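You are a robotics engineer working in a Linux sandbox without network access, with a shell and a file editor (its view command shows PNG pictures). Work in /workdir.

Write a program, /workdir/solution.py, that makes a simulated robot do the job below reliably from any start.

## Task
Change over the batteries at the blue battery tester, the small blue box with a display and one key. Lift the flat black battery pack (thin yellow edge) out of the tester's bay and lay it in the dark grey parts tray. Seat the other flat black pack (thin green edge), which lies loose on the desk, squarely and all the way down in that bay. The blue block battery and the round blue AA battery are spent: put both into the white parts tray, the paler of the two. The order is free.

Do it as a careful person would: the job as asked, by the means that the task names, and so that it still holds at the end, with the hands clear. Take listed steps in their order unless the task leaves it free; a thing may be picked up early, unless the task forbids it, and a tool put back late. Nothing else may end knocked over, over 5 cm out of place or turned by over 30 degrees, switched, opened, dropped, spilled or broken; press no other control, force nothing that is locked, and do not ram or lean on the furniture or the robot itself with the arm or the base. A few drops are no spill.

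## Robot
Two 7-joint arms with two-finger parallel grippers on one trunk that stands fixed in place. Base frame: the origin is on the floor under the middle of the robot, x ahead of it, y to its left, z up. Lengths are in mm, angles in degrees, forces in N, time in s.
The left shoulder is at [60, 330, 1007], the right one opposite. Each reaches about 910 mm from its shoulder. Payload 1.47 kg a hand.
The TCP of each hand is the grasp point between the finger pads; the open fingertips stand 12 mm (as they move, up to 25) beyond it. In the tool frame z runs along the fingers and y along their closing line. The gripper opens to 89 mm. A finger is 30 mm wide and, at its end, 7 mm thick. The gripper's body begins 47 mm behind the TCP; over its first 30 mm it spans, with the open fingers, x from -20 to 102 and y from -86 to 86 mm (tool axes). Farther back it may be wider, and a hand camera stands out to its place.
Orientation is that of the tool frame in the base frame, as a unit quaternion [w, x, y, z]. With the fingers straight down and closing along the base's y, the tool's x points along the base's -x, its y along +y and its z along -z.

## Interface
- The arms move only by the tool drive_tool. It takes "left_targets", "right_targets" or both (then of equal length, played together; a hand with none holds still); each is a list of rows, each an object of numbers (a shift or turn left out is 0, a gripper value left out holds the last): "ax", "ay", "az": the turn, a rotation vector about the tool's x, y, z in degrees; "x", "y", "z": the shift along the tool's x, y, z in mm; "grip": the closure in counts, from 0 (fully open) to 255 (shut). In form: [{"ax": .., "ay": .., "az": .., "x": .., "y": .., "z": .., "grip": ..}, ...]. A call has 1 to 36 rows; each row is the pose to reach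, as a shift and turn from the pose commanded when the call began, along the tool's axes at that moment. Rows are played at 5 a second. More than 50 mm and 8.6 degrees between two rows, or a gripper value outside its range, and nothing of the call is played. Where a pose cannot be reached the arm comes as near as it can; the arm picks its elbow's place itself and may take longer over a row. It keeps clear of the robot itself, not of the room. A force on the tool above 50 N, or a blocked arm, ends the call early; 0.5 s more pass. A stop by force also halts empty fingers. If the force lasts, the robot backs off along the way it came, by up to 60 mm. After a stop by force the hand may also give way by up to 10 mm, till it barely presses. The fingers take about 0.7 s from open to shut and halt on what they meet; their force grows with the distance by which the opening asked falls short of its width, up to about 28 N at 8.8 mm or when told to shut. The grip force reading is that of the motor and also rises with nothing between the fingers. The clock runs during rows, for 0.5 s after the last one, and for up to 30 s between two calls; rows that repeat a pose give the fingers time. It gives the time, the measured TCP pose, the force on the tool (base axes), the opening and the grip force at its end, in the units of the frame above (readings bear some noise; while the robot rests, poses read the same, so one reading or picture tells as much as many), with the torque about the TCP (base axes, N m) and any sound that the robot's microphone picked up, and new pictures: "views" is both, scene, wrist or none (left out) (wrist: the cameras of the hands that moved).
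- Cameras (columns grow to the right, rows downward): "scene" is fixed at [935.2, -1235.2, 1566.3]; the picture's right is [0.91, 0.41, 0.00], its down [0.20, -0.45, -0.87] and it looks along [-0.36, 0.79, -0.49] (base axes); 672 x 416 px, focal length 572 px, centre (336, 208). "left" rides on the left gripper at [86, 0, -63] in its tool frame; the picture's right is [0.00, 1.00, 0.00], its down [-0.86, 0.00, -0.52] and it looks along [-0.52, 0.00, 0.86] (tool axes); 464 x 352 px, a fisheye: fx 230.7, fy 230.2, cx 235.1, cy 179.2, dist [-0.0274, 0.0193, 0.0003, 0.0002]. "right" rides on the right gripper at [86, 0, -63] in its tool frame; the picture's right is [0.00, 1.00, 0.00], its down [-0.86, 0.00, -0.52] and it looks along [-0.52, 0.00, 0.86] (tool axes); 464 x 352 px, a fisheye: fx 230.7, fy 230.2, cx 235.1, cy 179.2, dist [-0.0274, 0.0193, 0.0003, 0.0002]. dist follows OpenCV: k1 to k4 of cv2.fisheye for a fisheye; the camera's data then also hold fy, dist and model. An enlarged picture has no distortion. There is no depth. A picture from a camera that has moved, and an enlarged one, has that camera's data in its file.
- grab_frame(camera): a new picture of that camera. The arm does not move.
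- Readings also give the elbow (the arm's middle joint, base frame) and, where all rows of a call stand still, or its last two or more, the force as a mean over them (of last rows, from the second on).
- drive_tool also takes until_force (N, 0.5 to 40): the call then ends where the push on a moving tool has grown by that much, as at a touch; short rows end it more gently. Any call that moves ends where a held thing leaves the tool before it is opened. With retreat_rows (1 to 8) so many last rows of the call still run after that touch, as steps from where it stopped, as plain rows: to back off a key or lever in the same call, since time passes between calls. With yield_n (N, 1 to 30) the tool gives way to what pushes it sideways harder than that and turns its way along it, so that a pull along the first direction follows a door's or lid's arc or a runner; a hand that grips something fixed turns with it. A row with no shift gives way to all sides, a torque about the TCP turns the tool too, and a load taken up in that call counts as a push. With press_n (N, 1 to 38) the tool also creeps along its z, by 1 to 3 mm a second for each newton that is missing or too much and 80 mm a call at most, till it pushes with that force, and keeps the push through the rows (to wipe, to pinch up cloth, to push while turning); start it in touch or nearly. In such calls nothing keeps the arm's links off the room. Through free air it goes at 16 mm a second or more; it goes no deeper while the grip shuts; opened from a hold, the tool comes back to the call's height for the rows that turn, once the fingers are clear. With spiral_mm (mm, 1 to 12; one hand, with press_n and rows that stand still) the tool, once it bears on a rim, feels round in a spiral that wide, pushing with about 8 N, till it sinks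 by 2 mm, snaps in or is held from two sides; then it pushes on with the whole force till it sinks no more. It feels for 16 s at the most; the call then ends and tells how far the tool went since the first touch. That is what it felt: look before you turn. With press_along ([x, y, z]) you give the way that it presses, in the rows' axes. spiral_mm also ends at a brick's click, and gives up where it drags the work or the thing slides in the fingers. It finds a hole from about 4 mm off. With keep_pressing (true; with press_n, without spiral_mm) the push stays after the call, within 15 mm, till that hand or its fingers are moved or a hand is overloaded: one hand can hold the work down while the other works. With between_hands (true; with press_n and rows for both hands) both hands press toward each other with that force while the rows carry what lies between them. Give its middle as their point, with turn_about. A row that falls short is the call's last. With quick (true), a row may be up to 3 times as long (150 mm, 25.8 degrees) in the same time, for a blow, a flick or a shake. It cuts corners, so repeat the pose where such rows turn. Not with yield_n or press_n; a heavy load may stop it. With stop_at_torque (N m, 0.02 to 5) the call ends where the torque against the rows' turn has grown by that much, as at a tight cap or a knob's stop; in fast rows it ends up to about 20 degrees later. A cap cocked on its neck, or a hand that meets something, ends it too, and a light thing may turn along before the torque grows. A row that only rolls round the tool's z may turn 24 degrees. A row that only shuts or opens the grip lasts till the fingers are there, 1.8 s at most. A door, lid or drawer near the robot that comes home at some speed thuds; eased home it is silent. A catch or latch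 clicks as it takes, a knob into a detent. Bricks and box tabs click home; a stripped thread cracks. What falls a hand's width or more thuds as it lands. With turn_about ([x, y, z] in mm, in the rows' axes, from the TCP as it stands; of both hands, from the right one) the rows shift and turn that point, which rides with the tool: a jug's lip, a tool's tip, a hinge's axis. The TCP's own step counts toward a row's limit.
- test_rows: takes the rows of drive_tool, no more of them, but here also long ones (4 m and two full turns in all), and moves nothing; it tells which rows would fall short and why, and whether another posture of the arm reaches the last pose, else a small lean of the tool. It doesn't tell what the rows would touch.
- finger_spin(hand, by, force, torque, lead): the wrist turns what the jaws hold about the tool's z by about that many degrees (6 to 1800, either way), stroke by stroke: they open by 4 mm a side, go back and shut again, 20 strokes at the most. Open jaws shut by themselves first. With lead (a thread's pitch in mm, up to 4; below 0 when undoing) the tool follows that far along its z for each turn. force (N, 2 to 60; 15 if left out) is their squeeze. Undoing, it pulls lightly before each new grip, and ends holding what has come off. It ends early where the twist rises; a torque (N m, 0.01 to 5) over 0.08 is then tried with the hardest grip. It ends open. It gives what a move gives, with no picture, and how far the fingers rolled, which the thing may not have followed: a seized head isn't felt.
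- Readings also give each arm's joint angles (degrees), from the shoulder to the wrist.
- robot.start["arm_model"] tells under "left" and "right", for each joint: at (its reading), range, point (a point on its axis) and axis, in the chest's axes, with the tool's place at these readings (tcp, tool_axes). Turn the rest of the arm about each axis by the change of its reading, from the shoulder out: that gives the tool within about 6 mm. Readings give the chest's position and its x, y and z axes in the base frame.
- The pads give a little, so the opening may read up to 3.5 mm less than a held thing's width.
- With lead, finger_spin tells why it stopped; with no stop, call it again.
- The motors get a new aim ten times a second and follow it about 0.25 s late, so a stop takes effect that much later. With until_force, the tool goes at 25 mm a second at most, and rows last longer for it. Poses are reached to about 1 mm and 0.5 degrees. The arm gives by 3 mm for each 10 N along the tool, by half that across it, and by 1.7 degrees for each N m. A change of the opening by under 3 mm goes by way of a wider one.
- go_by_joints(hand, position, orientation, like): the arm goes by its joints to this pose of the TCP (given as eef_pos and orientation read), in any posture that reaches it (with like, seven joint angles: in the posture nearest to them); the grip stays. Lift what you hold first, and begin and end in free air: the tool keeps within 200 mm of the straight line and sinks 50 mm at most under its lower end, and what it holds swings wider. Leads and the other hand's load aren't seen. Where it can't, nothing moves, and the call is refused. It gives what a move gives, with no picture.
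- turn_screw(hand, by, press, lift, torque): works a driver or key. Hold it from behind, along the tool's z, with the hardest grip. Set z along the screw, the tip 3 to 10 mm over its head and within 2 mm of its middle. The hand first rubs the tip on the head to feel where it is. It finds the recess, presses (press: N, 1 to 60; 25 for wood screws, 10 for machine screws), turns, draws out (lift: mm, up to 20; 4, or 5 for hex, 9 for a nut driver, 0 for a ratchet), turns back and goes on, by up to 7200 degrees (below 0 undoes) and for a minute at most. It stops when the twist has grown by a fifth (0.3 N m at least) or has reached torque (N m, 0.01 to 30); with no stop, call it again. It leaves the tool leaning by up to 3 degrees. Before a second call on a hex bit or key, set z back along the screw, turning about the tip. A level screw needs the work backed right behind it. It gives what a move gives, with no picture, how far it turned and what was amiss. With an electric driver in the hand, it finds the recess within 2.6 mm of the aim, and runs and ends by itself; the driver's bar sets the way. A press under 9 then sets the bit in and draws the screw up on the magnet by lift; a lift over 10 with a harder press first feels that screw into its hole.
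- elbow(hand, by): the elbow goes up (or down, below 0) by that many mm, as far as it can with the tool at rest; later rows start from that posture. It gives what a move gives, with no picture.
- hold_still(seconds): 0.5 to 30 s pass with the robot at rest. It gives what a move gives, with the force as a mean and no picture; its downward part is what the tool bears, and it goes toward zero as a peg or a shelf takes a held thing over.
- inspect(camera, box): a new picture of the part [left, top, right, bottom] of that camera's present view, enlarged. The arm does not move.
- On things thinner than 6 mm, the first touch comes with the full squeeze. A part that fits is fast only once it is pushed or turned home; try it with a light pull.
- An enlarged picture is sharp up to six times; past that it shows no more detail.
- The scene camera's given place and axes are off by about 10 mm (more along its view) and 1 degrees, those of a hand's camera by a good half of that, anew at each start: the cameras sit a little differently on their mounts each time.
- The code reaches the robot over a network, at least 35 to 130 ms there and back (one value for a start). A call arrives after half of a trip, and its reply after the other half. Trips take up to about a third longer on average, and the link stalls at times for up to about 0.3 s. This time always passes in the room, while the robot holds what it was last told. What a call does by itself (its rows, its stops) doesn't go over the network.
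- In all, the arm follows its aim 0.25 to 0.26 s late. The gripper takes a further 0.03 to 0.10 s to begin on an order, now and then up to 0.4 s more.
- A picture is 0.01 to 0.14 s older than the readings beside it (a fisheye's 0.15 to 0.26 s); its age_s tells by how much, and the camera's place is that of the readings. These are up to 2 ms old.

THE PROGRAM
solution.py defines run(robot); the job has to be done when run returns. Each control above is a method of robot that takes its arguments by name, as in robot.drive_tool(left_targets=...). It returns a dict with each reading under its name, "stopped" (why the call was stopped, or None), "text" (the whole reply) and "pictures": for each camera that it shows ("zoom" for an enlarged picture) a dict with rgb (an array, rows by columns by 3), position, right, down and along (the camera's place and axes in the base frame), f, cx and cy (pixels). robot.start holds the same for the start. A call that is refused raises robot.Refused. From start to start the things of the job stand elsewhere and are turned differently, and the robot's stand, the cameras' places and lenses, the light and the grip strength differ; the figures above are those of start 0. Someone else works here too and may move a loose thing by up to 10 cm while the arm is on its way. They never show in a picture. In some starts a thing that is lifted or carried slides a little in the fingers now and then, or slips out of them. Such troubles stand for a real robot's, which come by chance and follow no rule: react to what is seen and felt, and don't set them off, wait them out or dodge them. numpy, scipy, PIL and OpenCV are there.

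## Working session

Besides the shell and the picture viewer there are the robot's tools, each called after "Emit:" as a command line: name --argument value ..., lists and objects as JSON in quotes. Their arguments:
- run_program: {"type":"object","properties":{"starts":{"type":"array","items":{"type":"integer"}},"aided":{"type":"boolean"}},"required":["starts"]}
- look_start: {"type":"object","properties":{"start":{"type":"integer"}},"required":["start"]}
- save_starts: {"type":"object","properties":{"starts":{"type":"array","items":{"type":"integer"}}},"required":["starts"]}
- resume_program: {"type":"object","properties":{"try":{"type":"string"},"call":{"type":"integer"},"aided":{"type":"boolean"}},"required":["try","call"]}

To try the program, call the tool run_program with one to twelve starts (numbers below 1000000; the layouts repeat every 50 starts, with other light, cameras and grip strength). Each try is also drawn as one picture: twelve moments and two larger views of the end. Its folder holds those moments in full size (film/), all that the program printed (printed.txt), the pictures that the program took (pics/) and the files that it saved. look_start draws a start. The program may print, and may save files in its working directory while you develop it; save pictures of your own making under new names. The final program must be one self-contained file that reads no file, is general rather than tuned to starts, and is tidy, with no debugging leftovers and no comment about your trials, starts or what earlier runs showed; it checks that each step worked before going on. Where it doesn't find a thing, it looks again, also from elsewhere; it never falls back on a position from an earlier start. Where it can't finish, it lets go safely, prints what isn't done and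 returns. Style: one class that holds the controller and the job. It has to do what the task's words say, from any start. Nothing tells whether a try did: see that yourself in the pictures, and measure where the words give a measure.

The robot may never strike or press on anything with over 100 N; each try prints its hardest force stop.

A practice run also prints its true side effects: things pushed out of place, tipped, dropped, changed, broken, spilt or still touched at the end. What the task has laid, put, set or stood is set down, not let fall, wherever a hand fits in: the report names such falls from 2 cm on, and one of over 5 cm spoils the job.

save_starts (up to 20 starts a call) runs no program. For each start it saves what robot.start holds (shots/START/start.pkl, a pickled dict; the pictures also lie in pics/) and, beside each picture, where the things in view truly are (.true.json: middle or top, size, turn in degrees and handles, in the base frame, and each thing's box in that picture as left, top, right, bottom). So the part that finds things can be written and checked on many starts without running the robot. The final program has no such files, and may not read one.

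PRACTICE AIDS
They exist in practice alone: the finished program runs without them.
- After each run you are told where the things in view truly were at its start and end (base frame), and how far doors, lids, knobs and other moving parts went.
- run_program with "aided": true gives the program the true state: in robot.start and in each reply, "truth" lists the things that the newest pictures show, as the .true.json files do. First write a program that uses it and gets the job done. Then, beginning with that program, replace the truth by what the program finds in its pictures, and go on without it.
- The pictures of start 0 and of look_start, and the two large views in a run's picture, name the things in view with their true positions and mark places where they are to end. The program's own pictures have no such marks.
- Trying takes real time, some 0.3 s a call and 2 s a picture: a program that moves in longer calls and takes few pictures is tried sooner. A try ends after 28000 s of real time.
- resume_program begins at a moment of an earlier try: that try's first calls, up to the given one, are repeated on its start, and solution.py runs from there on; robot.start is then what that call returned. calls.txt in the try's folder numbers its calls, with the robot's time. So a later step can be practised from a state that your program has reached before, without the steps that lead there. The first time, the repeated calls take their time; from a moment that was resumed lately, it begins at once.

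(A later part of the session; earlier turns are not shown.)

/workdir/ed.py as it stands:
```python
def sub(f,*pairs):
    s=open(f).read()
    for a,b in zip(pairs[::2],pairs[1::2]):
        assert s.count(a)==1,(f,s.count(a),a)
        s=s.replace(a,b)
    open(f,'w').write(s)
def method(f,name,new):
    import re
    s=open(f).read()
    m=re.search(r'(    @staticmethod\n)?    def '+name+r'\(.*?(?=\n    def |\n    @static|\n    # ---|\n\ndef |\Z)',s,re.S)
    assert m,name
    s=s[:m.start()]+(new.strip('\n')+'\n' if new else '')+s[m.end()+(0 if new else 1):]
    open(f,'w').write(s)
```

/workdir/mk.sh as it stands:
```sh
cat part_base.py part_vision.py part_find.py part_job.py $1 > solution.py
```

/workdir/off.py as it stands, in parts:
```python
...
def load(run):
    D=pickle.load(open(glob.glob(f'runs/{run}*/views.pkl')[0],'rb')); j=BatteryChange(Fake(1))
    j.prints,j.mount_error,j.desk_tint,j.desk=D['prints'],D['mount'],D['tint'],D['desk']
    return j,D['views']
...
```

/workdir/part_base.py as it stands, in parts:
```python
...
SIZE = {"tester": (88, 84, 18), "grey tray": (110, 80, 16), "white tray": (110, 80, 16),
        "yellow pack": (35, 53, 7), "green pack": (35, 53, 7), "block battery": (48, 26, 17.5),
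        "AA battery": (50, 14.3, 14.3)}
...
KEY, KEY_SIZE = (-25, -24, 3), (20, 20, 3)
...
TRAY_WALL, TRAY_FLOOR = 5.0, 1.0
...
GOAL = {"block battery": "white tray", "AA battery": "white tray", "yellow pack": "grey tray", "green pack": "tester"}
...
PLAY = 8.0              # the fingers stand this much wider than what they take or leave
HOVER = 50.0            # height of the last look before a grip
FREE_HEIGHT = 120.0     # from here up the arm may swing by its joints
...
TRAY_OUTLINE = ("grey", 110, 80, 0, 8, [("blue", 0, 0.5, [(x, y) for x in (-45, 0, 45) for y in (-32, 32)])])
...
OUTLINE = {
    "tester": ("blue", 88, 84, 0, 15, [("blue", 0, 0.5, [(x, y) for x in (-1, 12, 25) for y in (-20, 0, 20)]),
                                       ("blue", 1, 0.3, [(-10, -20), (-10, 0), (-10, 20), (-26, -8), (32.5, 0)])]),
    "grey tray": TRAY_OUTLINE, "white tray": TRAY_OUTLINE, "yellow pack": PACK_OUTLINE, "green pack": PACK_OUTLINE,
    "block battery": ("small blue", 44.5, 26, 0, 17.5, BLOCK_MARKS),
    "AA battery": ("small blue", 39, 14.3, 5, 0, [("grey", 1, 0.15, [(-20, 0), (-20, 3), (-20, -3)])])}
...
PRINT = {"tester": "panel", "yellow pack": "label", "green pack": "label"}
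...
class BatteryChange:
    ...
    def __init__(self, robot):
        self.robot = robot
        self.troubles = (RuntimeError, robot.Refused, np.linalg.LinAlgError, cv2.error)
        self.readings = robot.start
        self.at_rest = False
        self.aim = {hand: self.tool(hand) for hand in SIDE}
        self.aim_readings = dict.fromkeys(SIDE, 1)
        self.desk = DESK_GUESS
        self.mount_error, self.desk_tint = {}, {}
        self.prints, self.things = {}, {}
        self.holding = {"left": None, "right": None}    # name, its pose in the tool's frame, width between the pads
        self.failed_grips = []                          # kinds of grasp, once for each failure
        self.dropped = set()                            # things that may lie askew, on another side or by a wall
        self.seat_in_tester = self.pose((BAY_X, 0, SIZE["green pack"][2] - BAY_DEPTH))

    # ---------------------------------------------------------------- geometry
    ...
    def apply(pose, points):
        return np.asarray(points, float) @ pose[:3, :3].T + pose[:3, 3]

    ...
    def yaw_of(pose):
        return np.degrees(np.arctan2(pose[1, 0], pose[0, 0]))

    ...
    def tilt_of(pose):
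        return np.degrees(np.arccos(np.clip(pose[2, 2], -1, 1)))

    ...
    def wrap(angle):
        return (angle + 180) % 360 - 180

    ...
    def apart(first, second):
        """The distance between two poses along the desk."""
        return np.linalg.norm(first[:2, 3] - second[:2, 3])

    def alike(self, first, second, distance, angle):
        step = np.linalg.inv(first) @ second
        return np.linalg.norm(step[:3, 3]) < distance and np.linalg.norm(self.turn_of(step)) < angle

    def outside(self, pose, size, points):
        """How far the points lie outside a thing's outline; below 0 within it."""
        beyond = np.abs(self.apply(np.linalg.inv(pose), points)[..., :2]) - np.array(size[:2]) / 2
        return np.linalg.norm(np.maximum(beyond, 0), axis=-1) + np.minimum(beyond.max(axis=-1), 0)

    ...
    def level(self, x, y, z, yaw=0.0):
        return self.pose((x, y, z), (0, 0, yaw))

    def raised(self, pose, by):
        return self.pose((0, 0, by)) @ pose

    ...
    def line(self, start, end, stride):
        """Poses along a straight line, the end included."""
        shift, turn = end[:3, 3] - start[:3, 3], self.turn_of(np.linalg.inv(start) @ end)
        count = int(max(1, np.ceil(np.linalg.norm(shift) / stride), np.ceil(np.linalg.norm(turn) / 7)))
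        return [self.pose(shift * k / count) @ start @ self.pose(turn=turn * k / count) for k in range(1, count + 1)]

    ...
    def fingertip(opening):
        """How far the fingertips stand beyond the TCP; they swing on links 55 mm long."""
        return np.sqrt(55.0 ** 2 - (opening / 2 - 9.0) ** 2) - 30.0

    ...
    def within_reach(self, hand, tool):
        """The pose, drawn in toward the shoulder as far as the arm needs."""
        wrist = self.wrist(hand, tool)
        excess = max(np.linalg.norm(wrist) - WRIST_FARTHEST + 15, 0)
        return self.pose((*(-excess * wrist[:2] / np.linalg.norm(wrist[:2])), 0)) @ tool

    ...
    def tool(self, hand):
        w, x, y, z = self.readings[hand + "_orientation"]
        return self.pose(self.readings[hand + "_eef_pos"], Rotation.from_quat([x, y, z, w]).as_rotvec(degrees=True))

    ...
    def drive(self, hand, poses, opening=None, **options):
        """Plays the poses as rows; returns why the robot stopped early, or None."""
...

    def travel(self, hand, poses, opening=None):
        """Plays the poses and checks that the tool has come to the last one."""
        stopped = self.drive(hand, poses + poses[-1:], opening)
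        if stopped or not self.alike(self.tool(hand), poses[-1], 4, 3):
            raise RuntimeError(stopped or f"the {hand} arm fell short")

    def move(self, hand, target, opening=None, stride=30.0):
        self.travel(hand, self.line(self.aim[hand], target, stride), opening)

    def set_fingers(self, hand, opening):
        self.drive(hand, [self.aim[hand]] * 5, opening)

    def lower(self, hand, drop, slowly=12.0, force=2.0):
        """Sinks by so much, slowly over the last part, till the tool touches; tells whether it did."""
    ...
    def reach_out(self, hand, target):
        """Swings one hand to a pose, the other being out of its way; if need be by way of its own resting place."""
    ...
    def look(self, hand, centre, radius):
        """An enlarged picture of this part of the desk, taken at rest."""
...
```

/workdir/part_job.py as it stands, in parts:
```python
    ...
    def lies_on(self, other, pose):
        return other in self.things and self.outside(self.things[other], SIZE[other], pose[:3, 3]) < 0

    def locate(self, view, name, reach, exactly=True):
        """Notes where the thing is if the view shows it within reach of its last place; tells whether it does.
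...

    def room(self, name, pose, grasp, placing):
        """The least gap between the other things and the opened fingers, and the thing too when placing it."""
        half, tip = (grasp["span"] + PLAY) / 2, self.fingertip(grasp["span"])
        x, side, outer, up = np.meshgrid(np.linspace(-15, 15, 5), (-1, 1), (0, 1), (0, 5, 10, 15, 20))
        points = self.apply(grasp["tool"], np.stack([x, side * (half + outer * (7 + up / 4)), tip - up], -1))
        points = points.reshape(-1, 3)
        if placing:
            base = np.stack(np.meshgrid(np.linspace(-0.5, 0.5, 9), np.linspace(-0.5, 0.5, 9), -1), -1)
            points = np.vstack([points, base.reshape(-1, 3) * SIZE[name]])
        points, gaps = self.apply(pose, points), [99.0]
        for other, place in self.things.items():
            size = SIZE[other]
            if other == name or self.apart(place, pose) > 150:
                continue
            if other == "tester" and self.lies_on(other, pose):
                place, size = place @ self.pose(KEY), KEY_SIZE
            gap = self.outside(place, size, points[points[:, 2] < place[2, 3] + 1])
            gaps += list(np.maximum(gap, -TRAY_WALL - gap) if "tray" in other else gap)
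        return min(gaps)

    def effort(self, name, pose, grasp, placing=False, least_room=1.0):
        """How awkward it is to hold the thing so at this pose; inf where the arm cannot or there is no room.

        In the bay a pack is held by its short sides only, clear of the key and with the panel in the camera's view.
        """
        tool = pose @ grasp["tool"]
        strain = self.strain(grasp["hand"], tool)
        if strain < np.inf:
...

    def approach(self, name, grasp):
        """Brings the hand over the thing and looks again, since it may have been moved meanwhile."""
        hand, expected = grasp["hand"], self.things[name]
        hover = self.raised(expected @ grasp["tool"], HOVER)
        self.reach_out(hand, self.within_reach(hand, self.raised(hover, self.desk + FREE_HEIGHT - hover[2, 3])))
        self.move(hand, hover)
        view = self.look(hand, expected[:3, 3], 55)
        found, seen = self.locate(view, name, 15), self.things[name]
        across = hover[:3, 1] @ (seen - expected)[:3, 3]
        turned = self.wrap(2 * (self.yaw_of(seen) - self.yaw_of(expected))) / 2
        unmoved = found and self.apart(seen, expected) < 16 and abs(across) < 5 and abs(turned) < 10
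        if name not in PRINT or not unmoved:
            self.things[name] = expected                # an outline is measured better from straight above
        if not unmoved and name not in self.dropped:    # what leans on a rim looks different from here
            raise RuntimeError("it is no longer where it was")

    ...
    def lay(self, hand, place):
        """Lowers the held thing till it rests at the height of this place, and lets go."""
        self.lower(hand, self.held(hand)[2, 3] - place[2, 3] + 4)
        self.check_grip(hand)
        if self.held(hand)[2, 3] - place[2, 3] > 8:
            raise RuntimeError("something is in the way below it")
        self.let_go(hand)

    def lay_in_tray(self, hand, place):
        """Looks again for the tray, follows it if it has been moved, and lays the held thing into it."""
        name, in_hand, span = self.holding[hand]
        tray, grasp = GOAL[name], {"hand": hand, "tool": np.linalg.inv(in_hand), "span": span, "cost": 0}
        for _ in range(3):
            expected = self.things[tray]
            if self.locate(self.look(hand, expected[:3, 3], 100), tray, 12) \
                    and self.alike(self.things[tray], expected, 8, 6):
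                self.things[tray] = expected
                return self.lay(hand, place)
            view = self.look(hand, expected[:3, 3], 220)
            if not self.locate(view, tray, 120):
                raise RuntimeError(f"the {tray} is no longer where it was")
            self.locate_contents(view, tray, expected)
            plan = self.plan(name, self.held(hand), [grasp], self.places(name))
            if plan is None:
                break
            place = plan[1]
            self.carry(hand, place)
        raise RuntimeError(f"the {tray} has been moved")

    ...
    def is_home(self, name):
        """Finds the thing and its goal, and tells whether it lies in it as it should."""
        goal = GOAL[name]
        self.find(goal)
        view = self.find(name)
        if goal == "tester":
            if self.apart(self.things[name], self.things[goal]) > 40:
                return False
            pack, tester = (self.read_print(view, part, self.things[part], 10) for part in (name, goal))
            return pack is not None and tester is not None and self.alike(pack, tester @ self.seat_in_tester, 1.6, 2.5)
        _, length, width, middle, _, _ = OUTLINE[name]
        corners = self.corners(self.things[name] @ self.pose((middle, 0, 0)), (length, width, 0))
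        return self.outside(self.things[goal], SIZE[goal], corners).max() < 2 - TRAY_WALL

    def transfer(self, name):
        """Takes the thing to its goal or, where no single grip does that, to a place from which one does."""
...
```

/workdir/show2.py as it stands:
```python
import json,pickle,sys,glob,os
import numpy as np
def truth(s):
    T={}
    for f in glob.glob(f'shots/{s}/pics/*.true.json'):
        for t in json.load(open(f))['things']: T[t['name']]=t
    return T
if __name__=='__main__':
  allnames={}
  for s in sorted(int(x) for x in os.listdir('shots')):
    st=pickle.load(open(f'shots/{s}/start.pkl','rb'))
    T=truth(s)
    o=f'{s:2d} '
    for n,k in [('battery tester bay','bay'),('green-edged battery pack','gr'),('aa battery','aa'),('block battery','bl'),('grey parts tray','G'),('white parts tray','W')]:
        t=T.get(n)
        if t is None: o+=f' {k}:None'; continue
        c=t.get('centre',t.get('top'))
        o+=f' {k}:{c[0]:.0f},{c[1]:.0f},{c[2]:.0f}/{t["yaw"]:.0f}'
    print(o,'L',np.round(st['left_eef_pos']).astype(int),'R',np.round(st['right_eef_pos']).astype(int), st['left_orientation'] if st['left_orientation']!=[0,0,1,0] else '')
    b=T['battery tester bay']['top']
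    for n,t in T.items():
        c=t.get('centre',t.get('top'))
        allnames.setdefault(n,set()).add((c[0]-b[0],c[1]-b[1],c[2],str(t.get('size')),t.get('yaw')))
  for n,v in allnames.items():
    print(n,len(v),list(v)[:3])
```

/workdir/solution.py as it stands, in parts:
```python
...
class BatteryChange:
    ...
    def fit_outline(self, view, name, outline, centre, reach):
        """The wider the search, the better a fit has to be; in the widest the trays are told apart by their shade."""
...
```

```bash
cd /workdir && cp part_job.py part_job_027.bak && cp part_base.py part_base_027.bak && cat > e5.py <<'EOF'
from ed import sub, method
sub('part_base.py',
"""        self.dropped = set()                            # things that may lie askew, on another side or by a wall
""",
"""        self.dropped = set()                            # things that may lie askew, on another side or by a wall
        self.doubts = []                                # names and poses that a look on the way has called in question
""")
method('part_base.py', 'travel', '''
    def travel(self, hand, poses, opening=None):
        """Plays the poses and checks that the tool has come to the last one, if need be with a second, slow move."""
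        end = poses[-1]
        for _ in range(2):
            stopped = self.drive(hand, poses + [end], opening)
            if stopped:
                raise RuntimeError(stopped)
            if self.alike(self.tool(hand), end, 4, 3):
                return
            poses = self.line(self.aim[hand], end, 10) + [end]
        raise RuntimeError(f"the {hand} arm fell short")
''')
method('part_job.py', 'room', '''
    def room(self, name, pose, grasp, placing):
        """The least gap between the other things and the opened fingers, and the thing too when placing it; -inf
        where the fingers would have a tray's wall between them."""
        half, tip = (grasp["span"] + PLAY) / 2, self.fingertip(grasp["span"])
        x, side, outer, up = np.meshgrid(np.linspace(-15, 15, 5), (-1, 1), (0, 1), (0, 5, 10, 15, 20))
        fingers = np.stack([x, side * (half + outer * (7 + up / 4)), tip - up], -1).reshape(2, -1, 3)
        fingers = self.apply(pose @ grasp["tool"], fingers)
        points, gaps = fingers.reshape(-1, 3), [99.0]
        if placing:
            base = np.stack(np.meshgrid(np.linspace(-0.5, 0.5, 9), np.linspace(-0.5, 0.5, 9), -1), -1)
            points = np.vstack([points, self.apply(pose, base.reshape(-1, 3) * SIZE[name])])
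        for other, place in self.things.items():
            size = SIZE[other]
            if other == name or self.apart(place, pose) > 150:
                continue
            if other == "tester" and self.lies_on(other, pose):
                place, size = place @ self.pose(KEY), KEY_SIZE
            gap = self.outside(place, size, points[points[:, 2] < place[2, 3] + 1])
            if "tray" in other and len(gap):
                inner, outer = sorted(self.outside(place, size, fingers).mean(axis=1))
                if inner < -2.5 and outer > 0.5:
                    return -np.inf
                gap = np.maximum(gap, -TRAY_WALL - gap)
            gaps += list(gap)
        return min(gaps)
''')
method('part_job.py', 'approach', '''
    def doubt(self, name):
        """Breaks off a step to look for the thing anew, unless that was done before and showed it at this place."""
        if not any(other == name and self.apart(pose, self.things[name]) < 5 for other, pose in self.doubts):
            self.doubts.append((name, self.things[name]))
            raise RuntimeError(f"the {name} is not seen where it was")

    def approach(self, name, grasp):
        """Brings the hand over the thing and looks again, since it may have been moved meanwhile."""
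        hand, expected = grasp["hand"], self.things[name]
        hover = self.raised(expected @ grasp["tool"], HOVER)
        self.reach_out(hand, self.within_reach(hand, self.raised(hover, self.desk + FREE_HEIGHT - hover[2, 3])))
        self.move(hand, hover)
        view = self.look(hand, expected[:3, 3], 55)
        found, seen = self.locate(view, name, 15), self.things[name]
        across = hover[:3, 1] @ (seen - expected)[:3, 3]
        turned = self.wrap(2 * (self.yaw_of(seen) - self.yaw_of(expected))) / 2
        unmoved = found and self.apart(seen, expected) < 16 and abs(across) < 5 and abs(turned) < 10
        if name not in PRINT or not unmoved:
            self.things[name] = expected                # an outline is measured better from straight above
        if not unmoved and name not in self.dropped:    # what leans on a rim looks different from here
            self.doubt(name)
''')
method('part_job.py', 'lay_in_tray', '''
    def lay_in_tray(self, hand, place):
        """Looks past the held thing whether its tray is still there, and lays it in."""
        tray = GOAL[self.holding[hand][0]]
        expected = self.things[tray]
        fits = self.fit_outline(self.look(hand, expected[:3, 3], 100), tray, TRAY_OUTLINE, expected[:2, 3], 12)
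        if not any(self.alike(pose @ self.pose(turn=(0, 0, turn)), expected, 8, 6)
                   for _, pose in fits for turn in (0, 180)):
            self.doubt(tray)
        self.lay(hand, place)
''')
sub('part_job.py',
"""        _, length, width, middle, _, _ = OUTLINE[name]
        corners = self.corners(self.things[name] @ self.pose((middle, 0, 0)), (length, width, 0))
        return self.outside(self.things[goal], SIZE[goal], corners).max() < 2 - TRAY_WALL
""",
"""        _, length, width, middle, _, _ = OUTLINE[name]
        corners = self.corners(self.things[name] @ self.pose((middle, 0, 0)), (length, width, 0))
        leans = self.tilt_of(self.things[name]) > 4
        return self.outside(self.things[goal], SIZE[goal], corners).max() < (-3 if leans else 1.5)
""")
EOF
python3 e5.py && sh mk.sh && python3 -c "import ast;ast.parse(open('solution.py').read())" && awk 'length>120' solution.py; cat t17.py; cat t13.py; ls runs | tail -30
```

```text
from off import *
from show2 import truth
from multiprocessing import Pool
def variant(w): return ("grey",110,80,0,w,TRAY_OUTLINE[5])
def mid(j,v):
    c=v['camera']; d=c[:3,:3]@np.r_[(np.array(v['rgb'].shape[1::-1])/2-v['centre'])/v['f'],1]; return (c[:3,3]+d*(j.desk-c[2,3])/d[2])[:2]
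def sets():
    for n,j,D in calibrated(): print(n,len(D['survey']),[mid(j,v).round() for v in D['survey']]) if n==103 else 0; yield n,j,[(v,mid(j,v)) for v in D['survey']],truth(n%50)
    for f in sorted(glob.glob('runs/*/views.pkl')):
        run=f.split('/')[1]; j,V=load(run); n=int(run.split('start')[1]); yield n,j,list(zip(V[16:19],SURVEYS[0])),truth(n%50)
def one(a):
    n,j,S,T=a; s=f'{n:4d}'
    for name in ('white tray','grey tray'):
        P=true_pose(j,T,name)
        for wl in (16,8):
            F=sorted([f for v,c in S for f in j.fit_outline(v,name,variant(wl),c,240)],key=lambda f:-f[0])
            good=[f for f in F if j.apart(f[1],P)<8 and abs(err(j,f[1],P,name)[2])<8]; bad=[f for f in F if j.apart(f[1],P)>40]
            s+=f" | {name[0]}{wl}: {good[0][0] if good else 0:.2f} ({j.apart(good[0][1],P) if good else 99:.1f}) vs {bad[0][0] if bad else 0:.2f}"
    return s
if __name__=='__main__':
    A=list(sets())
    def at(i): return one(A[i])
    for s in Pool(2).map(at,range(len(A))): print(s)
from off import *
from show2 import truth
from multiprocessing import Pool
def one(seed):
    rng=np.random.default_rng(seed); n=seed%50
    j=BatteryChange(Fake(n)); T=truth(n)
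    for name in SIZE: j.things[name]=true_pose(j,T,name)
    bx,by=j.things['tester'][0,3]+12,j.things['tester'][1,3]
    clutter=[(j.level(bx+34,by+332,788),(121,147,38)),(j.level(bx,by+151,760,-134),(114,10,10)),(j.level(bx-17,by-220,756),(42,64,6)),(j.level(bx-34,by-324,767,-82),(138,14,17))]
    def free(name):
        pose=j.things[name]
        pts=[np.array([x,y,750+SIZE[name][2]]) for x in np.arange(bx-280,bx-90,20) for y in np.arange(-400,400,20)]
        pts=[p for p in pts if all(j.outside(q,SIZE[o],p)>48 for o,q in j.things.items() if o!=name) and np.abs(p[:2]-(pose[:2,3]+(600,0))/2).max()<170]
        return sorted(pts,key=lambda s:np.linalg.norm(s-pose[:3,3]))
    j.free_spots=free
    mv=['block battery','AA battery','green pack','white tray','grey tray'][(seed//50)%5]
    for _ in range(200):
        a,d=rng.uniform(0,2*np.pi),rng.uniform(50,100); p=j.things[mv].copy(); p[:2,3]+=d*np.cos(a),d*np.sin(a)
        c=j.corners(p,SIZE[mv]); c=np.vstack([c,(c[:,None]+c[None]).reshape(-1,3)/2])
        if c[:,0].min()>bx-325 and all(j.outside(q,s,c).min()>12 for q,s in clutter+[(q,SIZE[o]) for o,q in j.things.items() if o!=mv]): j.things[mv]=p; break
    out=[]; t=time.time()
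    for name in GOAL:
        for k in range(4):
            start=j.things[name]; G=j.grasps(name); U=j.usable(name,start,G) or j.usable(name,start,G,-8)
            p=j.plan(name,start,U,j.places(name)); d=p is None
            if d:
                try: p=j.detour(name,U)
                except RuntimeError: out.append(f'{n} moved {mv} {j.things[mv][:2,3]} yaw {j.yaw_of(j.things[mv]):.0f}: {name} FAIL usable {len(U)} bay {bx,by}'); break
            j.things[name]=p[1]
            if not d: break
    return out,time.time()-t
if __name__=='__main__':
    R=Pool(os.cpu_count()).map(one,range(int(sys.argv[1])))
    for o,t in R:
        for x in o: print(x)
    print(len(R),'max time',max(t for _,t in R))
023_start447
023_start449
024_start500
024_start501
024_start502
024_start503
024_start504
024_start505
024_start506
024_start507
024_start508
024_start509
025_start509
026_start141
026_start207
026_start224
026_start509
027_start510
027_start511
027_start512
027_start513
027_start514
027_start515
027_start516
027_start517
027_start518
027_start519
028_start515
028_start516
028_start518
```

```bash
cd /workdir && cat > e6.py <<'EOF'
from ed import sub, method
sub('part_job.py',
"""        leans = self.tilt_of(self.things[name]) > 4
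        return self.outside(self.things[goal], SIZE[goal], corners).max() < (-3 if leans else 1.5)
""",
"""        margin = 1.5 if self.tilt_of(self.things[name]) < 4 else -3.0   # what leans has to keep off the rim
        return self.outside(self.things[goal], SIZE[goal], corners).max() < margin
""")
EOF
python3 e6.py; cat > t18.py <<'EOF'
from off import *
for f in sorted(glob.glob('runs/*/views.pkl')):
    run=f.split('/')[1]; j,V=load(run)
    for i,v in enumerate(V):
        if v['holding'] and GOAL[v['holding'][0]]!='tester':
            tray=GOAL[v['holding'][0]]; e=v['things'][tray]
            if v['f']<300: continue
            fits=j.fit_outline(v,tray,TRAY_OUTLINE,e[:2,3],12)
            ok=[round(float(s),2) for s,p in fits for t in (0,180) if j.alike(p@j.pose(turn=(0,0,t)),e,8,6)]
            # staged displacement: the tray is believed to be elsewhere
            false=0;n=0
            for d in (20,35,60):
                for a in range(0,360,90):
                    q=j.level(e[0,3]+d*np.cos(np.radians(a+20)),e[1,3]+d*np.sin(np.radians(a+20)),e[2,3],j.yaw_of(e))
                    F=j.fit_outline(v,tray,TRAY_OUTLINE,q[:2,3],12); n+=1
                    false+=any(j.alike(p@j.pose(turn=(0,0,t)),q,8,6) for s,p in F for t in (0,180))
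            print(run,i,v['holding'][0],round(v['f']),'confirm',ok,'of',len(fits),'false confirms',false,'/',n,flush=True)
EOF
timeout 500 python3 t18.py
```

```text
026_start509 31 block battery 303 confirm [0.7] of 2 false confirms 0 / 12
026_start509 33 block battery 307 confirm [] of 1 false confirms 0 / 12
026_start509 35 block battery 306 confirm [0.67] of 1 false confirms 0 / 12
```

```bash
cd /workdir && timeout 560 python3 t13.py 250
```

```text
250 max time 2.3400673866271973
```

```bash
cd /workdir && sed -i "s/if v\['f'\]<300: continue/pass/" t18.py && timeout 560 python3 t18.py
```

```text
026_start141 26 block battery 251 confirm [0.79] of 1 false confirms 0 / 12
026_start141 27 block battery 134 confirm [0.81] of 2 false confirms 0 / 12
026_start141 28 block battery 248 confirm [0.79] of 2 false confirms 0 / 12
026_start141 38 AA battery 264 confirm [0.75] of 2 false confirms 0 / 12
026_start141 48 yellow pack 252 confirm [0.91] of 1 false confirms 0 / 12
026_start207 26 block battery 222 confirm [0.65] of 1 false confirms 0 / 12
026_start207 36 AA battery 220 confirm [0.55] of 1 false confirms 0 / 12
026_start207 46 yellow pack 263 confirm [0.67] of 2 false confirms 0 / 12
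026_start224 26 block battery 214 confirm [0.7] of 2 false confirms 0 / 12
026_start224 36 AA battery 230 confirm [0.86] of 1 false confirms 0 / 12
026_start224 46 yellow pack 245 confirm [0.92] of 2 false confirms 0 / 12
026_start509 31 block battery 303 confirm [0.7] of 2 false confirms 0 / 12
026_start509 32 block battery 133 confirm [0.69] of 2 false confirms 0 / 12
026_start509 33 block battery 307 confirm [] of 1 false confirms 0 / 12
026_start509 34 block battery 108 confirm [0.83] of 1 false confirms 0 / 12
026_start509 35 block battery 306 confirm [0.67] of 1 false confirms 0 / 12
026_start509 45 AA battery 287 confirm [0.88] of 1 false confirms 0 / 12
026_start509 55 yellow pack 239 confirm [0.5] of 2 false confirms 0 / 12
028_start515 26 block battery 229 confirm [0.84] of 2 false confirms 0 / 12
028_start515 36 AA battery 254 confirm [0.45] of 1 false confirms 0 / 12
028_start515 46 yellow pack 228 confirm [0.63] of 1 false confirms 0 / 12
028_start516 26 block battery 253 confirm [0.75] of 1 false confirms 0 / 12
028_start516 36 AA battery 263 confirm [0.73] of 2 false confirms 0 / 12
028_start516 37 AA battery 108 confirm [0.8] of 1 false confirms 0 / 12
028_start516 43 AA battery 260 confirm [0.73] of 2 false confirms 0 / 12
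028_start516 44 AA battery 108 confirm [0.81] of 1 false confirms 0 / 12
028_start516 50 AA battery 272 confirm [0.73] of 2 false confirms 0 / 12
028_start516 51 AA battery 108 confirm [0.79] of 1 false confirms 0 / 12
028_start516 57 AA battery 267 confirm [0.74] of 2 false confirms 0 / 12
028_start516 58 AA battery 108 confirm [0.81] of 1 false confirms 0 / 12
028_start516 64 AA battery 270 confirm [0.73] of 2 false confirms 0 / 12
028_start516 65 AA battery 108 confirm [0.8] of 1 false confirms 0 / 12
028_start516 71 AA battery 266 confirm [0.72] of 2 false confirms 0 / 12
028_start516 72 AA battery 108 confirm [0.82] of 1 false confirms 0 / 12
028_start516 82 yellow pack 254 confirm [0.85] of 2 false confirms 0 / 12
028_start516 109 AA battery 259 confirm [0.76] of 2 false confirms 0 / 12
028_start516 110 AA battery 108 confirm [0.82] of 1 false confirms 0 / 12
028_start516 116 AA battery 264 confirm [0.74] of 2 false confirms 0 / 12
028_start516 117 AA battery 108 confirm [0.82] of 1 false confirms 0 / 12
028_start516 123 AA battery 262 confirm [0.72] of 2 false confirms 0 / 12
028_start516 124 AA battery 108 confirm [0.81] of 1 false confirms 0 / 12
028_start516 130 AA battery 272 confirm [0.7] of 2 false confirms 0 / 12
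028_start516 131 AA battery 108 confirm [0.82] of 1 false confirms 0 / 12
028_start516 137 AA battery 264 confirm [0.73] of 2 false confirms 0 / 12
028_start516 138 AA battery 108 confirm [0.8] of 1 false confirms 0 / 12
028_start516 144 AA battery 261 confirm [0.73] of 2 false confirms 0 / 12
028_start516 145 AA battery 108 confirm [0.8] of 1 false confirms 0 / 12
028_start516 167 AA battery 268 confirm [0.74] of 2 false confirms 0 / 12
028_start516 168 AA battery 108 confirm [0.81] of 1 false confirms 0 / 12
028_start516 174 AA battery 267 confirm [0.73] of 2 false confirms 0 / 12
028_start516 175 AA battery 108 confirm [0.78] of 1 false confirms 0 / 12
028_start516 181 AA battery 262 confirm [0.72] of 2 false confirms 0 / 12
028_start516 182 AA battery 108 confirm [0.8] of 1 false confirms 0 / 12
028_start516 188 AA battery 263 confirm [0.73] of 2 false confirms 0 / 12
028_start516 189 AA battery 108 confirm [0.8] of 1 false confirms 0 / 12
028_start516 195 AA battery 261 confirm [0.73] of 2 false confirms 0 / 12
028_start516 196 AA battery 108 confirm [0.8] of 1 false confirms 0 / 12
028_start516 202 AA battery 260 confirm [0.74] of 2 false confirms 0 / 12
028_start516 203 AA battery 108 confirm [0.81] of 1 false confirms 0 / 12
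028_start518 26 block battery 254 confirm [0.73] of 2 false confirms 0 / 12
028_start518 36 AA battery 261 confirm [0.69] of 1 false confirms 0 / 12
028_start518 56 yellow pack 244 confirm [0.91] of 1 false confirms 0 / 12
```

```bash
cd /workdir && sh mk.sh dev_log.py
```

```text
(no output)
```

Emit:
run_program --starts '[516,517,509]' --aided true

```text
start 516: the program ran to its end; ended at 301 s after 238 calls; force stops 0; side effects: none; picture: runs/029_start516/film.png
truly, at the start (base frame, mm): yellow-edged battery pack middle [782.0, -100.0, 767.0], turned -90.0 degrees; grey parts tray top [595.0, -261.0, 751.0], turned -130.0 degrees; green-edged battery pack middle [666.0, -69.0, 753.0], turned -148.0 degrees; battery tester bay top [782.0, -100.0, 764.0], turned -90.0 degrees; block battery middle [666.0, 200.0, 759.0], turned -90.0 degrees; white parts tray top [511.0, 46.0, 751.0], turned 140.0 degrees; aa battery middle [654.0, 68.0, 757.0], turned -162.0 degrees; parts tray middle [595.0, -261.0, 758.0], turned -130.0 degrees; parts tray middle [511.0, 46.0, 758.0], turned 140.0 degrees; test key middle [745.0, -124.0, 768.0], slid to -0.0 (shut 0.0, open 2.0); red circuit board middle [765.0, -320.0, 753.0], turned -90.0 degrees; battery tester middle [770.0, -100.0, 759.0], turned -90.0 degrees; antistatic brush middle [748.0, -424.0, 758.0], turned -82.0 degrees; tweezer leg middle [778.0, 38.0, 755.0], turned to -0.0 degrees (shut 0.0, open 4.0); pair of tweezers middle [782.0, 51.0, 755.0], turned -134.0 degrees; thumb stick middle [776.0, 226.0, 781.0], turned to 0.0 degrees (shut 0.0, open 20.0)
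truly, at the end (base frame, mm): yellow-edged battery pack middle [595.0, -260.0, 755.0], turned 50.0 degrees; grey parts tray top [595.0, -261.0, 751.0], turned -130.0 degrees; green-edged battery pack middle [783.0, -100.0, 767.0], turned -90.0 degrees; battery tester bay top [783.0, -100.0, 764.0], turned -90.0 degrees; block battery middle [525.0, 32.0, 760.0], turned -40.0 degrees; white parts tray top [511.0, 46.0, 751.0], turned 140.0 degrees; aa battery middle [498.0, 58.0, 759.0], turned -130.0 degrees; parts tray middle [595.0, -261.0, 758.0], turned -130.0 degrees
truly, parts that move: test key slides from 0 (shut) to 2 (open) mm: -0 at the start, -0 to -0 on the way, -0 at the end; tweezer leg turns from 0 (shut) to 4 (open) degrees: -0 at the start, -0 to -0 on the way, -0 at the end; thumb stick turns from 0 (shut) to 20 (open) degrees: 0 at the start, 0 to 0 on the way, 0 at the end; heat key slides from 0 (shut) to 2 (open) mm: -0 at the start, -0 to -0 on the way, -0 at the end; swivel cap turns from 0 (shut) to 360 (open) degrees: -0 at the start, -0 to -0 on the way, -0 at the end; thumb stick turns from 0 (shut) to 20 (open) degrees: 0 at the start, 0 to 0 on the way, 0 at the end; ribbon loop turns from 0 (shut) to 50 (open) degrees: -0 at the start, -0 to -0 on the way, -0 at the end; flex contact pad turns from 0 (shut) to 50 (open) degrees: 2.1 at the start, 2.1 to 2.1 on the way, 2.1 at the end
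Done: all four batteries are seen in their places.

start 517: the program ran to its end; ended at 538 s after 399 calls; force stops 0; side effects: none; picture: runs/029_start517/film.png
truly, at the start (base frame, mm): yellow-edged battery pack middle [732.0, -150.0, 767.0], turned -90.0 degrees; grey parts tray top [524.0, -163.0, 751.0], turned -9.0 degrees; green-edged battery pack middle [433.0, 17.0, 753.0], turned 117.0 degrees; battery tester bay top [732.0, -150.0, 764.0], turned -90.0 degrees; block battery middle [616.0, 150.0, 759.0], turned -90.0 degrees; white parts tray top [563.0, 315.0, 751.0], turned 32.0 degrees; aa battery middle [628.0, -39.0, 757.0], turned 69.0 degrees; parts tray middle [524.0, -163.0, 758.0], turned -9.0 degrees; test key middle [695.0, -174.0, 768.0], slid to -0.0 (shut 0.0, open 2.0); red circuit board middle [715.0, -370.0, 753.0], turned -90.0 degrees; battery tester middle [720.0, -150.0, 759.0], turned -90.0 degrees; parts tray middle [563.0, 315.0, 758.0], turned 32.0 degrees; antistatic brush middle [698.0, -474.0, 758.0], turned -82.0 degrees; thumb stick middle [726.0, 176.0, 781.0], turned to 0.0 degrees (shut 0.0, open 20.0); pair of tweezers middle [732.0, 1.0, 755.0], turned -134.0 degrees; tweezer leg middle [728.0, -12.0, 755.0], turned to -0.0 degrees (shut 0.0, open 4.0)
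truly, at the end (base frame, mm): yellow-edged battery pack middle [526.0, -163.0, 755.0], turned -20.0 degrees; grey parts tray top [523.0, -163.0, 751.0], turned -8.0 degrees; green-edged battery pack middle [732.0, -151.0, 767.0], turned -90.0 degrees; battery tester bay top [732.0, -150.0, 764.0], turned -90.0 degrees; block battery middle [578.0, 325.0, 760.0], turned -148.0 degrees; white parts tray top [563.0, 315.0, 751.0], turned 32.0 degrees; aa battery middle [543.0, 303.0, 759.0], turned 123.0 degrees; parts tray middle [563.0, 315.0, 758.0], turned 32.0 degrees; antistatic brush middle [698.0, -474.0, 758.0], turned -82.0 degrees; cordless soldering iron middle [728.0, 617.0, 762.0], turned -90.0 degrees
truly, parts that move: test key slides from 0 (shut) to 2 (open) mm: -0 at the start, -0 to -0 on the way, -0 at the end; thumb stick turns from 0 (shut) to 20 (open) degrees: 0 at the start, 0 to 0 on the way, 0 at the end; tweezer leg turns from 0 (shut) to 4 (open) degrees: -0 at the start, -0 to -0 on the way, -0 at the end; swivel cap turns from 0 (shut) to 360 (open) degrees: -0 at the start, -0 to -0 on the way, -0 at the end; flex contact pad turns from 0 (shut) to 50 (open) degrees: 2.1 at the start, 2.1 to 2.1 on the way, 2.1 at the end; thumb stick turns from 0 (shut) to 20 (open) degrees: 0 at the start, 0 to 0 on the way, 0 at the end; ribbon cable turns from 0 (shut) to 50 (open) degrees: 0.1 at the start, 0.1 to 0.1 on the way, 0.1 at the end; ribbon loop turns from 0 (shut) to 50 (open) degrees: -0 at the start, -0 to -0 on the way, -0 at the end
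block battery: stopped in row 7 (left hand): the held thing left the tool; the commanded pose is now the measured one
block battery: something is in the way below it
AA battery: stopped in row 10 (left hand): the held thing left the tool; the commanded pose is now the measured one
yellow pack: stopped in row 10 (right hand): the held thing left the tool; the commanded pose is now the measured one
Done: all four batteries are seen in their places.

start 509: the program ran to its end; ended at 336 s after 262 calls; force stops 0; side effects: none; picture: runs/029_start509/film.png
truly, at the start (base frame, mm): yellow-edged battery pack middle [782.0, -100.0, 767.0], turned -90.0 degrees; grey parts tray top [495.0, -254.0, 751.0], turned -69.0 degrees; green-edged battery pack middle [573.0, -87.0, 753.0], turned -81.0 degrees; battery tester bay top [782.0, -100.0, 764.0], turned -90.0 degrees; block battery middle [666.0, 200.0, 759.0], turned -90.0 degrees; white parts tray top [594.0, 375.0, 751.0], turned 15.0 degrees; aa battery middle [682.0, -75.0, 757.0], turned 135.0 degrees; parts tray middle [495.0, -254.0, 758.0], turned -69.0 degrees; parts tray middle [594.0, 375.0, 758.0], turned 15.0 degrees; battery tester middle [770.0, -100.0, 759.0], turned -90.0 degrees; red circuit board middle [765.0, -320.0, 753.0], turned -90.0 degrees
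truly, at the end (base frame, mm): yellow-edged battery pack middle [494.0, -256.0, 755.0], turned 133.0 degrees; grey parts tray top [495.0, -254.0, 751.0], turned -69.0 degrees; green-edged battery pack middle [782.0, -102.0, 767.0], turned -90.0 degrees; battery tester bay top [782.0, -103.0, 764.0], turned -90.0 degrees; block battery middle [611.0, 382.0, 760.0], turned -165.0 degrees; white parts tray top [594.0, 375.0, 751.0], turned 15.0 degrees; aa battery middle [568.0, 370.0, 759.0], turned -75.0 degrees; parts tray middle [594.0, 375.0, 758.0], turned 15.0 degrees; parts tray middle [495.0, -254.0, 758.0], turned -69.0 degrees
truly, parts that move: tweezer leg turns from 0 (shut) to 4 (open) degrees: -0 at the start, -0 to -0 on the way, -0 at the end; swivel cap turns from 0 (shut) to 360 (open) degrees: -0 at the start, -0 to -0 on the way, -0 at the end; test key slides from 0 (shut) to 2 (open) mm: -0 at the start, -0 to -0 on the way, -0 at the end; thumb stick turns from 0 (shut) to 20 (open) degrees: 0 at the start, 0 to 0 on the way, 0 at the end; ribbon cable turns from 0 (shut) to 50 (open) degrees: 0.1 at the start, 0.1 to 0.1 on the way, 0.1 at the end; ribbon loop turns from 0 (shut) to 50 (open) degrees: -0 at the start, -0 to -0 on the way, -0 at the end; flex contact pad turns from 0 (shut) to 50 (open) degrees: 2.1 at the start, 2.1 to 2.1 on the way, 2.1 at the end; thumb stick turns from 0 (shut) to 20 (open) degrees: 0 at the start, 0 to 0 on the way, 0 at the end
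Done: all four batteries are seen in their places.
```

```bash
cd /workdir && cat lg.sh && sh lg.sh 029_start517 1 400 | grep -v "locate #" | cut -c1-220 | head -120
```

```text
# sh lg.sh RUN FROM TO : condensed log
awk -v a=$2 -v b=$3 '$1>=a && $1<=b' runs/$1*/log.txt | grep -v -E "find |plan None|locate.*(tray|tester) 15 \[" | sed -e 's/ q \[.*//' -e 's/; the commanded.*//' -e 's/  */ /g' | cut -c1-170
 22 31.1 fit_mount [ 2. -4. 13.5] [-0.2 0.1 -0.1] desk 749.92 
 47 64.8 fit_mount [-1.7 5.5 5.6] [0.4 0.4 0.1] desk 749.66 
 50 68.6 take_stock
 64 85.8 bring_home block battery
 72 91.7 is_home block battery False 
 72 91.7 transfer block battery
 72 91.7 plan left turn 0 lean 0 -> [578.9 323.8 768.3] yaw -57.9 tilt 0.0 
 77 99.9 pick block battery
 79 105.6 lower 40.7 touched False F [-0.2, -0.5, 0.1] z 776.8 
 81 108.3 pick block battery w 26.2 top 767.3 depth 14.1 F [0.1, 0.0, -0.2]
 83 112.3 STOP stopped in row 7 (left hand): the held thing left the tool
 83 112.3 -> transfer raised RuntimeError('stopped in row 7 (left hand): the held thing left the tool
 83 112.3 recover
 97 128.3 is_home block battery False 
 97 128.3 transfer block battery
 97 128.3 plan left turn 0 lean 0 -> [579.1 324.1 768.3] yaw -58.1 tilt 0.0 
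102 137.4 pick block battery
104 142.7 lower 41.0 touched False F [0.4, -0.3, -0.6] z 777.4 
106 145.6 pick block battery w 26.3 top 767.3 depth 14.1 F [-0.2, -0.5, 0.4]
108 150.5 carry w 26.3
111 153.6 lower 44.5 touched True F [-0.1, 0.0, 0.9] z 800.4 held [579.5 323.4 789.6] yaw -57.8 tilt 0.1 
111 153.6 -> transfer raised RuntimeError('something is in the way below it')
111 153.6 recover
113 157.5 carry w 26.3
114 162.6 lower 45.5 touched True F [-0.1, -0.7, 0.6] z 798.9 held [613.1 165.1 788.1] yaw -5.5 tilt 0.1 
126 176.7 is_home block battery False 
126 176.7 transfer block battery
126 176.7 plan left turn 0 lean 0 -> [578.9 323.9 768.3] yaw -57.7 tilt 0.0 
131 185.2 pick block battery
133 191.0 lower 41.5 touched False F [-0.2, 0.2, 0.1] z 776.8 
135 193.7 pick block battery w 26.4 top 767.3 depth 14.6 F [-0.9, -0.8, 0.0]
137 198.6 carry w 26.4
140 203.9 lower 44.5 touched True F [-0.4, 0.1, -0.4] z 779.0 held [579.4 323. 768.7] yaw -57.7 tilt 0.1 
151 214.8 is_home block battery True 
151 214.8 bring_home AA battery
157 218.8 is_home AA battery False 
157 218.8 transfer AA battery
157 218.8 plan left turn 180 lean 0 -> [543.3 301.8 765.1] yaw 122.2 tilt 0.0 
162 227.7 pick AA battery
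164 233.4 lower 41.0 touched False F [0.1, -0.2, 0.5] z 775.4 
166 236.1 pick AA battery w 13.8 top 764.1 depth 12.7 F [-0.1, -0.1, 0.3]
168 240.9 STOP stopped in row 10 (left hand): the held thing left the tool
168 240.9 -> transfer raised RuntimeError('stopped in row 10 (left hand): the held thing left the tool
168 240.9 recover
173 247.2 REFUSED go_by_joints it found no way there; nothing moved
183 257.6 is_home AA battery False 
183 257.6 transfer AA battery
183 257.6 plan left turn 180 lean 0 -> [543.7 301.6 765.1] yaw 122.1 tilt 0.0 
188 266.4 pick AA battery
190 272.1 lower 40.6 touched False F [0.2, -0.8, 0.9] z 776.7 
192 274.8 pick AA battery w 14.3 top 764.1 depth 12.1 F [0.1, -0.2, 0.4]
194 279.9 carry w 14.3
197 285.3 lower 37.8 touched True F [0.1, -0.1, -0.6] z 778.6 held [543.5 301.6 765.7] yaw 122.4 tilt 0.1 
210 300.4 is_home AA battery True 
210 300.4 bring_home yellow pack
219 311.3 is_home yellow pack False 
219 311.3 transfer yellow pack
219 311.3 plan right turn 0 lean 3 -> [ 524. -162.7 757.8] yaw 81.4 tilt 0.0 
224 319.9 pick yellow pack
226 325.1 lower 41.8 touched True F [0.7, 1.1, 0.3] z 789.6 
228 328.1 pick yellow pack w 52.4 top 770.8 depth 2.4 F [0.2, -0.2, 3.6]
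230 331.8 STOP stopped in row 10 (right hand): the held thing left the tool
230 331.8 -> transfer raised RuntimeError('stopped in row 10 (right hand): the held thing left the tool
230 331.8 recover
241 342.8 is_home yellow pack False 
241 342.8 transfer yellow pack
241 342.8 plan right turn 0 lean 0 -> [ 524.5 -164.1 757.8] yaw 69.6 tilt 0.0 
245 347.6 pick yellow pack
247 353.1 lower 42.6 touched False F [-0.2, -0.6, 0.6] z 772.2 
249 356.0 pick yellow pack w 52.8 top 756.9 depth 3.5 F [0.0, -0.4, 0.3]
251 360.1 carry w 52.8
254 365.0 lower 28.7 touched True F [0.1, -0.7, 0.1] z 776.8 held [ 525.1 -163.7 758.1] yaw 69.6 tilt 0.1 
264 373.4 is_home yellow pack True 
264 373.4 bring_home green pack
316 431.4 is_home green pack False [3.2s]
316 431.4 transfer green pack
316 431.4 detour green pack
319 434.9 plan right turn 180 lean 0 -> [456.6 8.4 756.8] yaw -140.0 tilt 0.0 
319 434.9 plan right turn 180 lean 0 -> [456.6 -11.6 756.8] yaw -140.0 tilt 0.0 
319 434.9 plan right turn 180 lean 0 -> [476.6 8.4 756.8] yaw -140.0 tilt 0.0 
319 434.9 plan right turn 180 lean 0 -> [476.6 28.4 756.8] yaw -140.0 tilt 0.0 
319 434.9 plan right turn 180 lean 0 -> [476.6 -11.6 756.8] yaw -140.0 tilt 0.0 
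319 434.9 plan right turn 180 lean 0 -> [476.6 48.4 756.8] yaw -140.0 tilt 0.0 
319 434.9 plan right turn 180 lean 0 -> [456.6 -31.6 756.8] yaw -140.0 tilt 0.0 
319 434.9 plan right turn 180 lean 0 -> [496.6 8.4 756.8] yaw -140.0 tilt 0.0 
319 434.9 plan right turn 180 lean 0 -> [496.6 28.4 756.8] yaw -140.0 tilt 0.0 
319 434.9 plan right turn 180 lean 0 -> [476.6 -31.6 756.8] yaw -140.0 tilt 0.0 
319 434.9 plan right turn 180 lean 0 -> [476.6 68.4 756.8] yaw -140.0 tilt 0.0 
319 434.9 plan right turn 180 lean 0 -> [496.6 -11.6 756.8] yaw -140.0 tilt 0.0 
319 434.9 plan right turn 180 lean 0 -> [496.6 48.4 756.8] yaw -140.0 tilt 0.0 
319 434.9 plan left turn 180 lean 0 -> [456.6 -51.6 756.8] yaw 140.0 tilt 0.0 
319 434.9 plan right turn 0 lean 3 -> [ 731.9 -151.3 771. ] yaw -0.2 tilt 0.0 
319 434.9 detour left turn 180 lean 0 -> [456.6 -51.6 756.8] yaw 140.0 tilt 0.0 [2.3s]
323 442.5 pick green pack
325 447.9 lower 43.2 touched False F [0.0, 0.6, -0.3] z 771.3 
327 450.6 pick green pack w 52.7 top 756.5 depth 4.9 F [-0.2, 0.6, 0.7]
329 455.3 carry w 52.7
330 459.0 lower 29.3 touched True F [0.0, 0.2, 0.0] z 774.4 held [456.8 -51.9 757. ] yaw 139.8 tilt 0.2 
342 470.8 is_home green pack False 
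342 470.8 transfer green pack
342 470.8 plan right turn 0 lean 3 -> [ 731.8 -149.8 770.3] yaw -0.3 tilt 0.0 
347 478.8 pick green pack
349 485.5 lower 43.1 touched False F [-0.7, 0.9, 0.2] z 772.8 
351 488.4 pick green pack w 52.8 top 757.0 depth 5.2 F [0.2, 0.3, 0.1]
353 495.1 carry w 52.8
353 495.1 seat right
355 496.4 see_held_pack rel [-0.0, -0.08, 9.66] [-0.01, 7.3, -0.35] true [731.0, -150.0, 777.0] yaw -90.0 tilt 7 z [772.0, 783.0] 
358 499.2 see_held_pack rel [0.06, -0.58, 6.79] [-0.13, 0.25, 0.01] true [732.0, -151.0, 775.0] yaw -90.0 tilt 0 z [771.0, 778.0] 
359 501.6 lower 8.3 touched True F [0.0, 0.4, -0.3] z 792.5 held [ 732.1 -152. 772.6] yaw -0.2 tilt 0.3 
361 502.9 see_held_pack rel [0.01, -0.58, 2.24] [-0.15, 0.15, 0.1] true [732.0, -151.0, 770.0] yaw -90.0 tilt 0 z [766.0, 773.0] 
365 511.6 lower 19.5 touched True F [0.6, -1.7, 0.2] z 797.6 
373 516.5 is_home green pack True 
373 516.5 bring_home block battery
379 520.3 is_home block battery True 
379 520.3 bring_home AA battery
385 523.9 is_home AA battery True 
385 523.9 bring_home yellow pack
392 531.0 is_home yellow pack True 
392 531.0 bring_home green pack
398 534.4 is_home green pack True 
```

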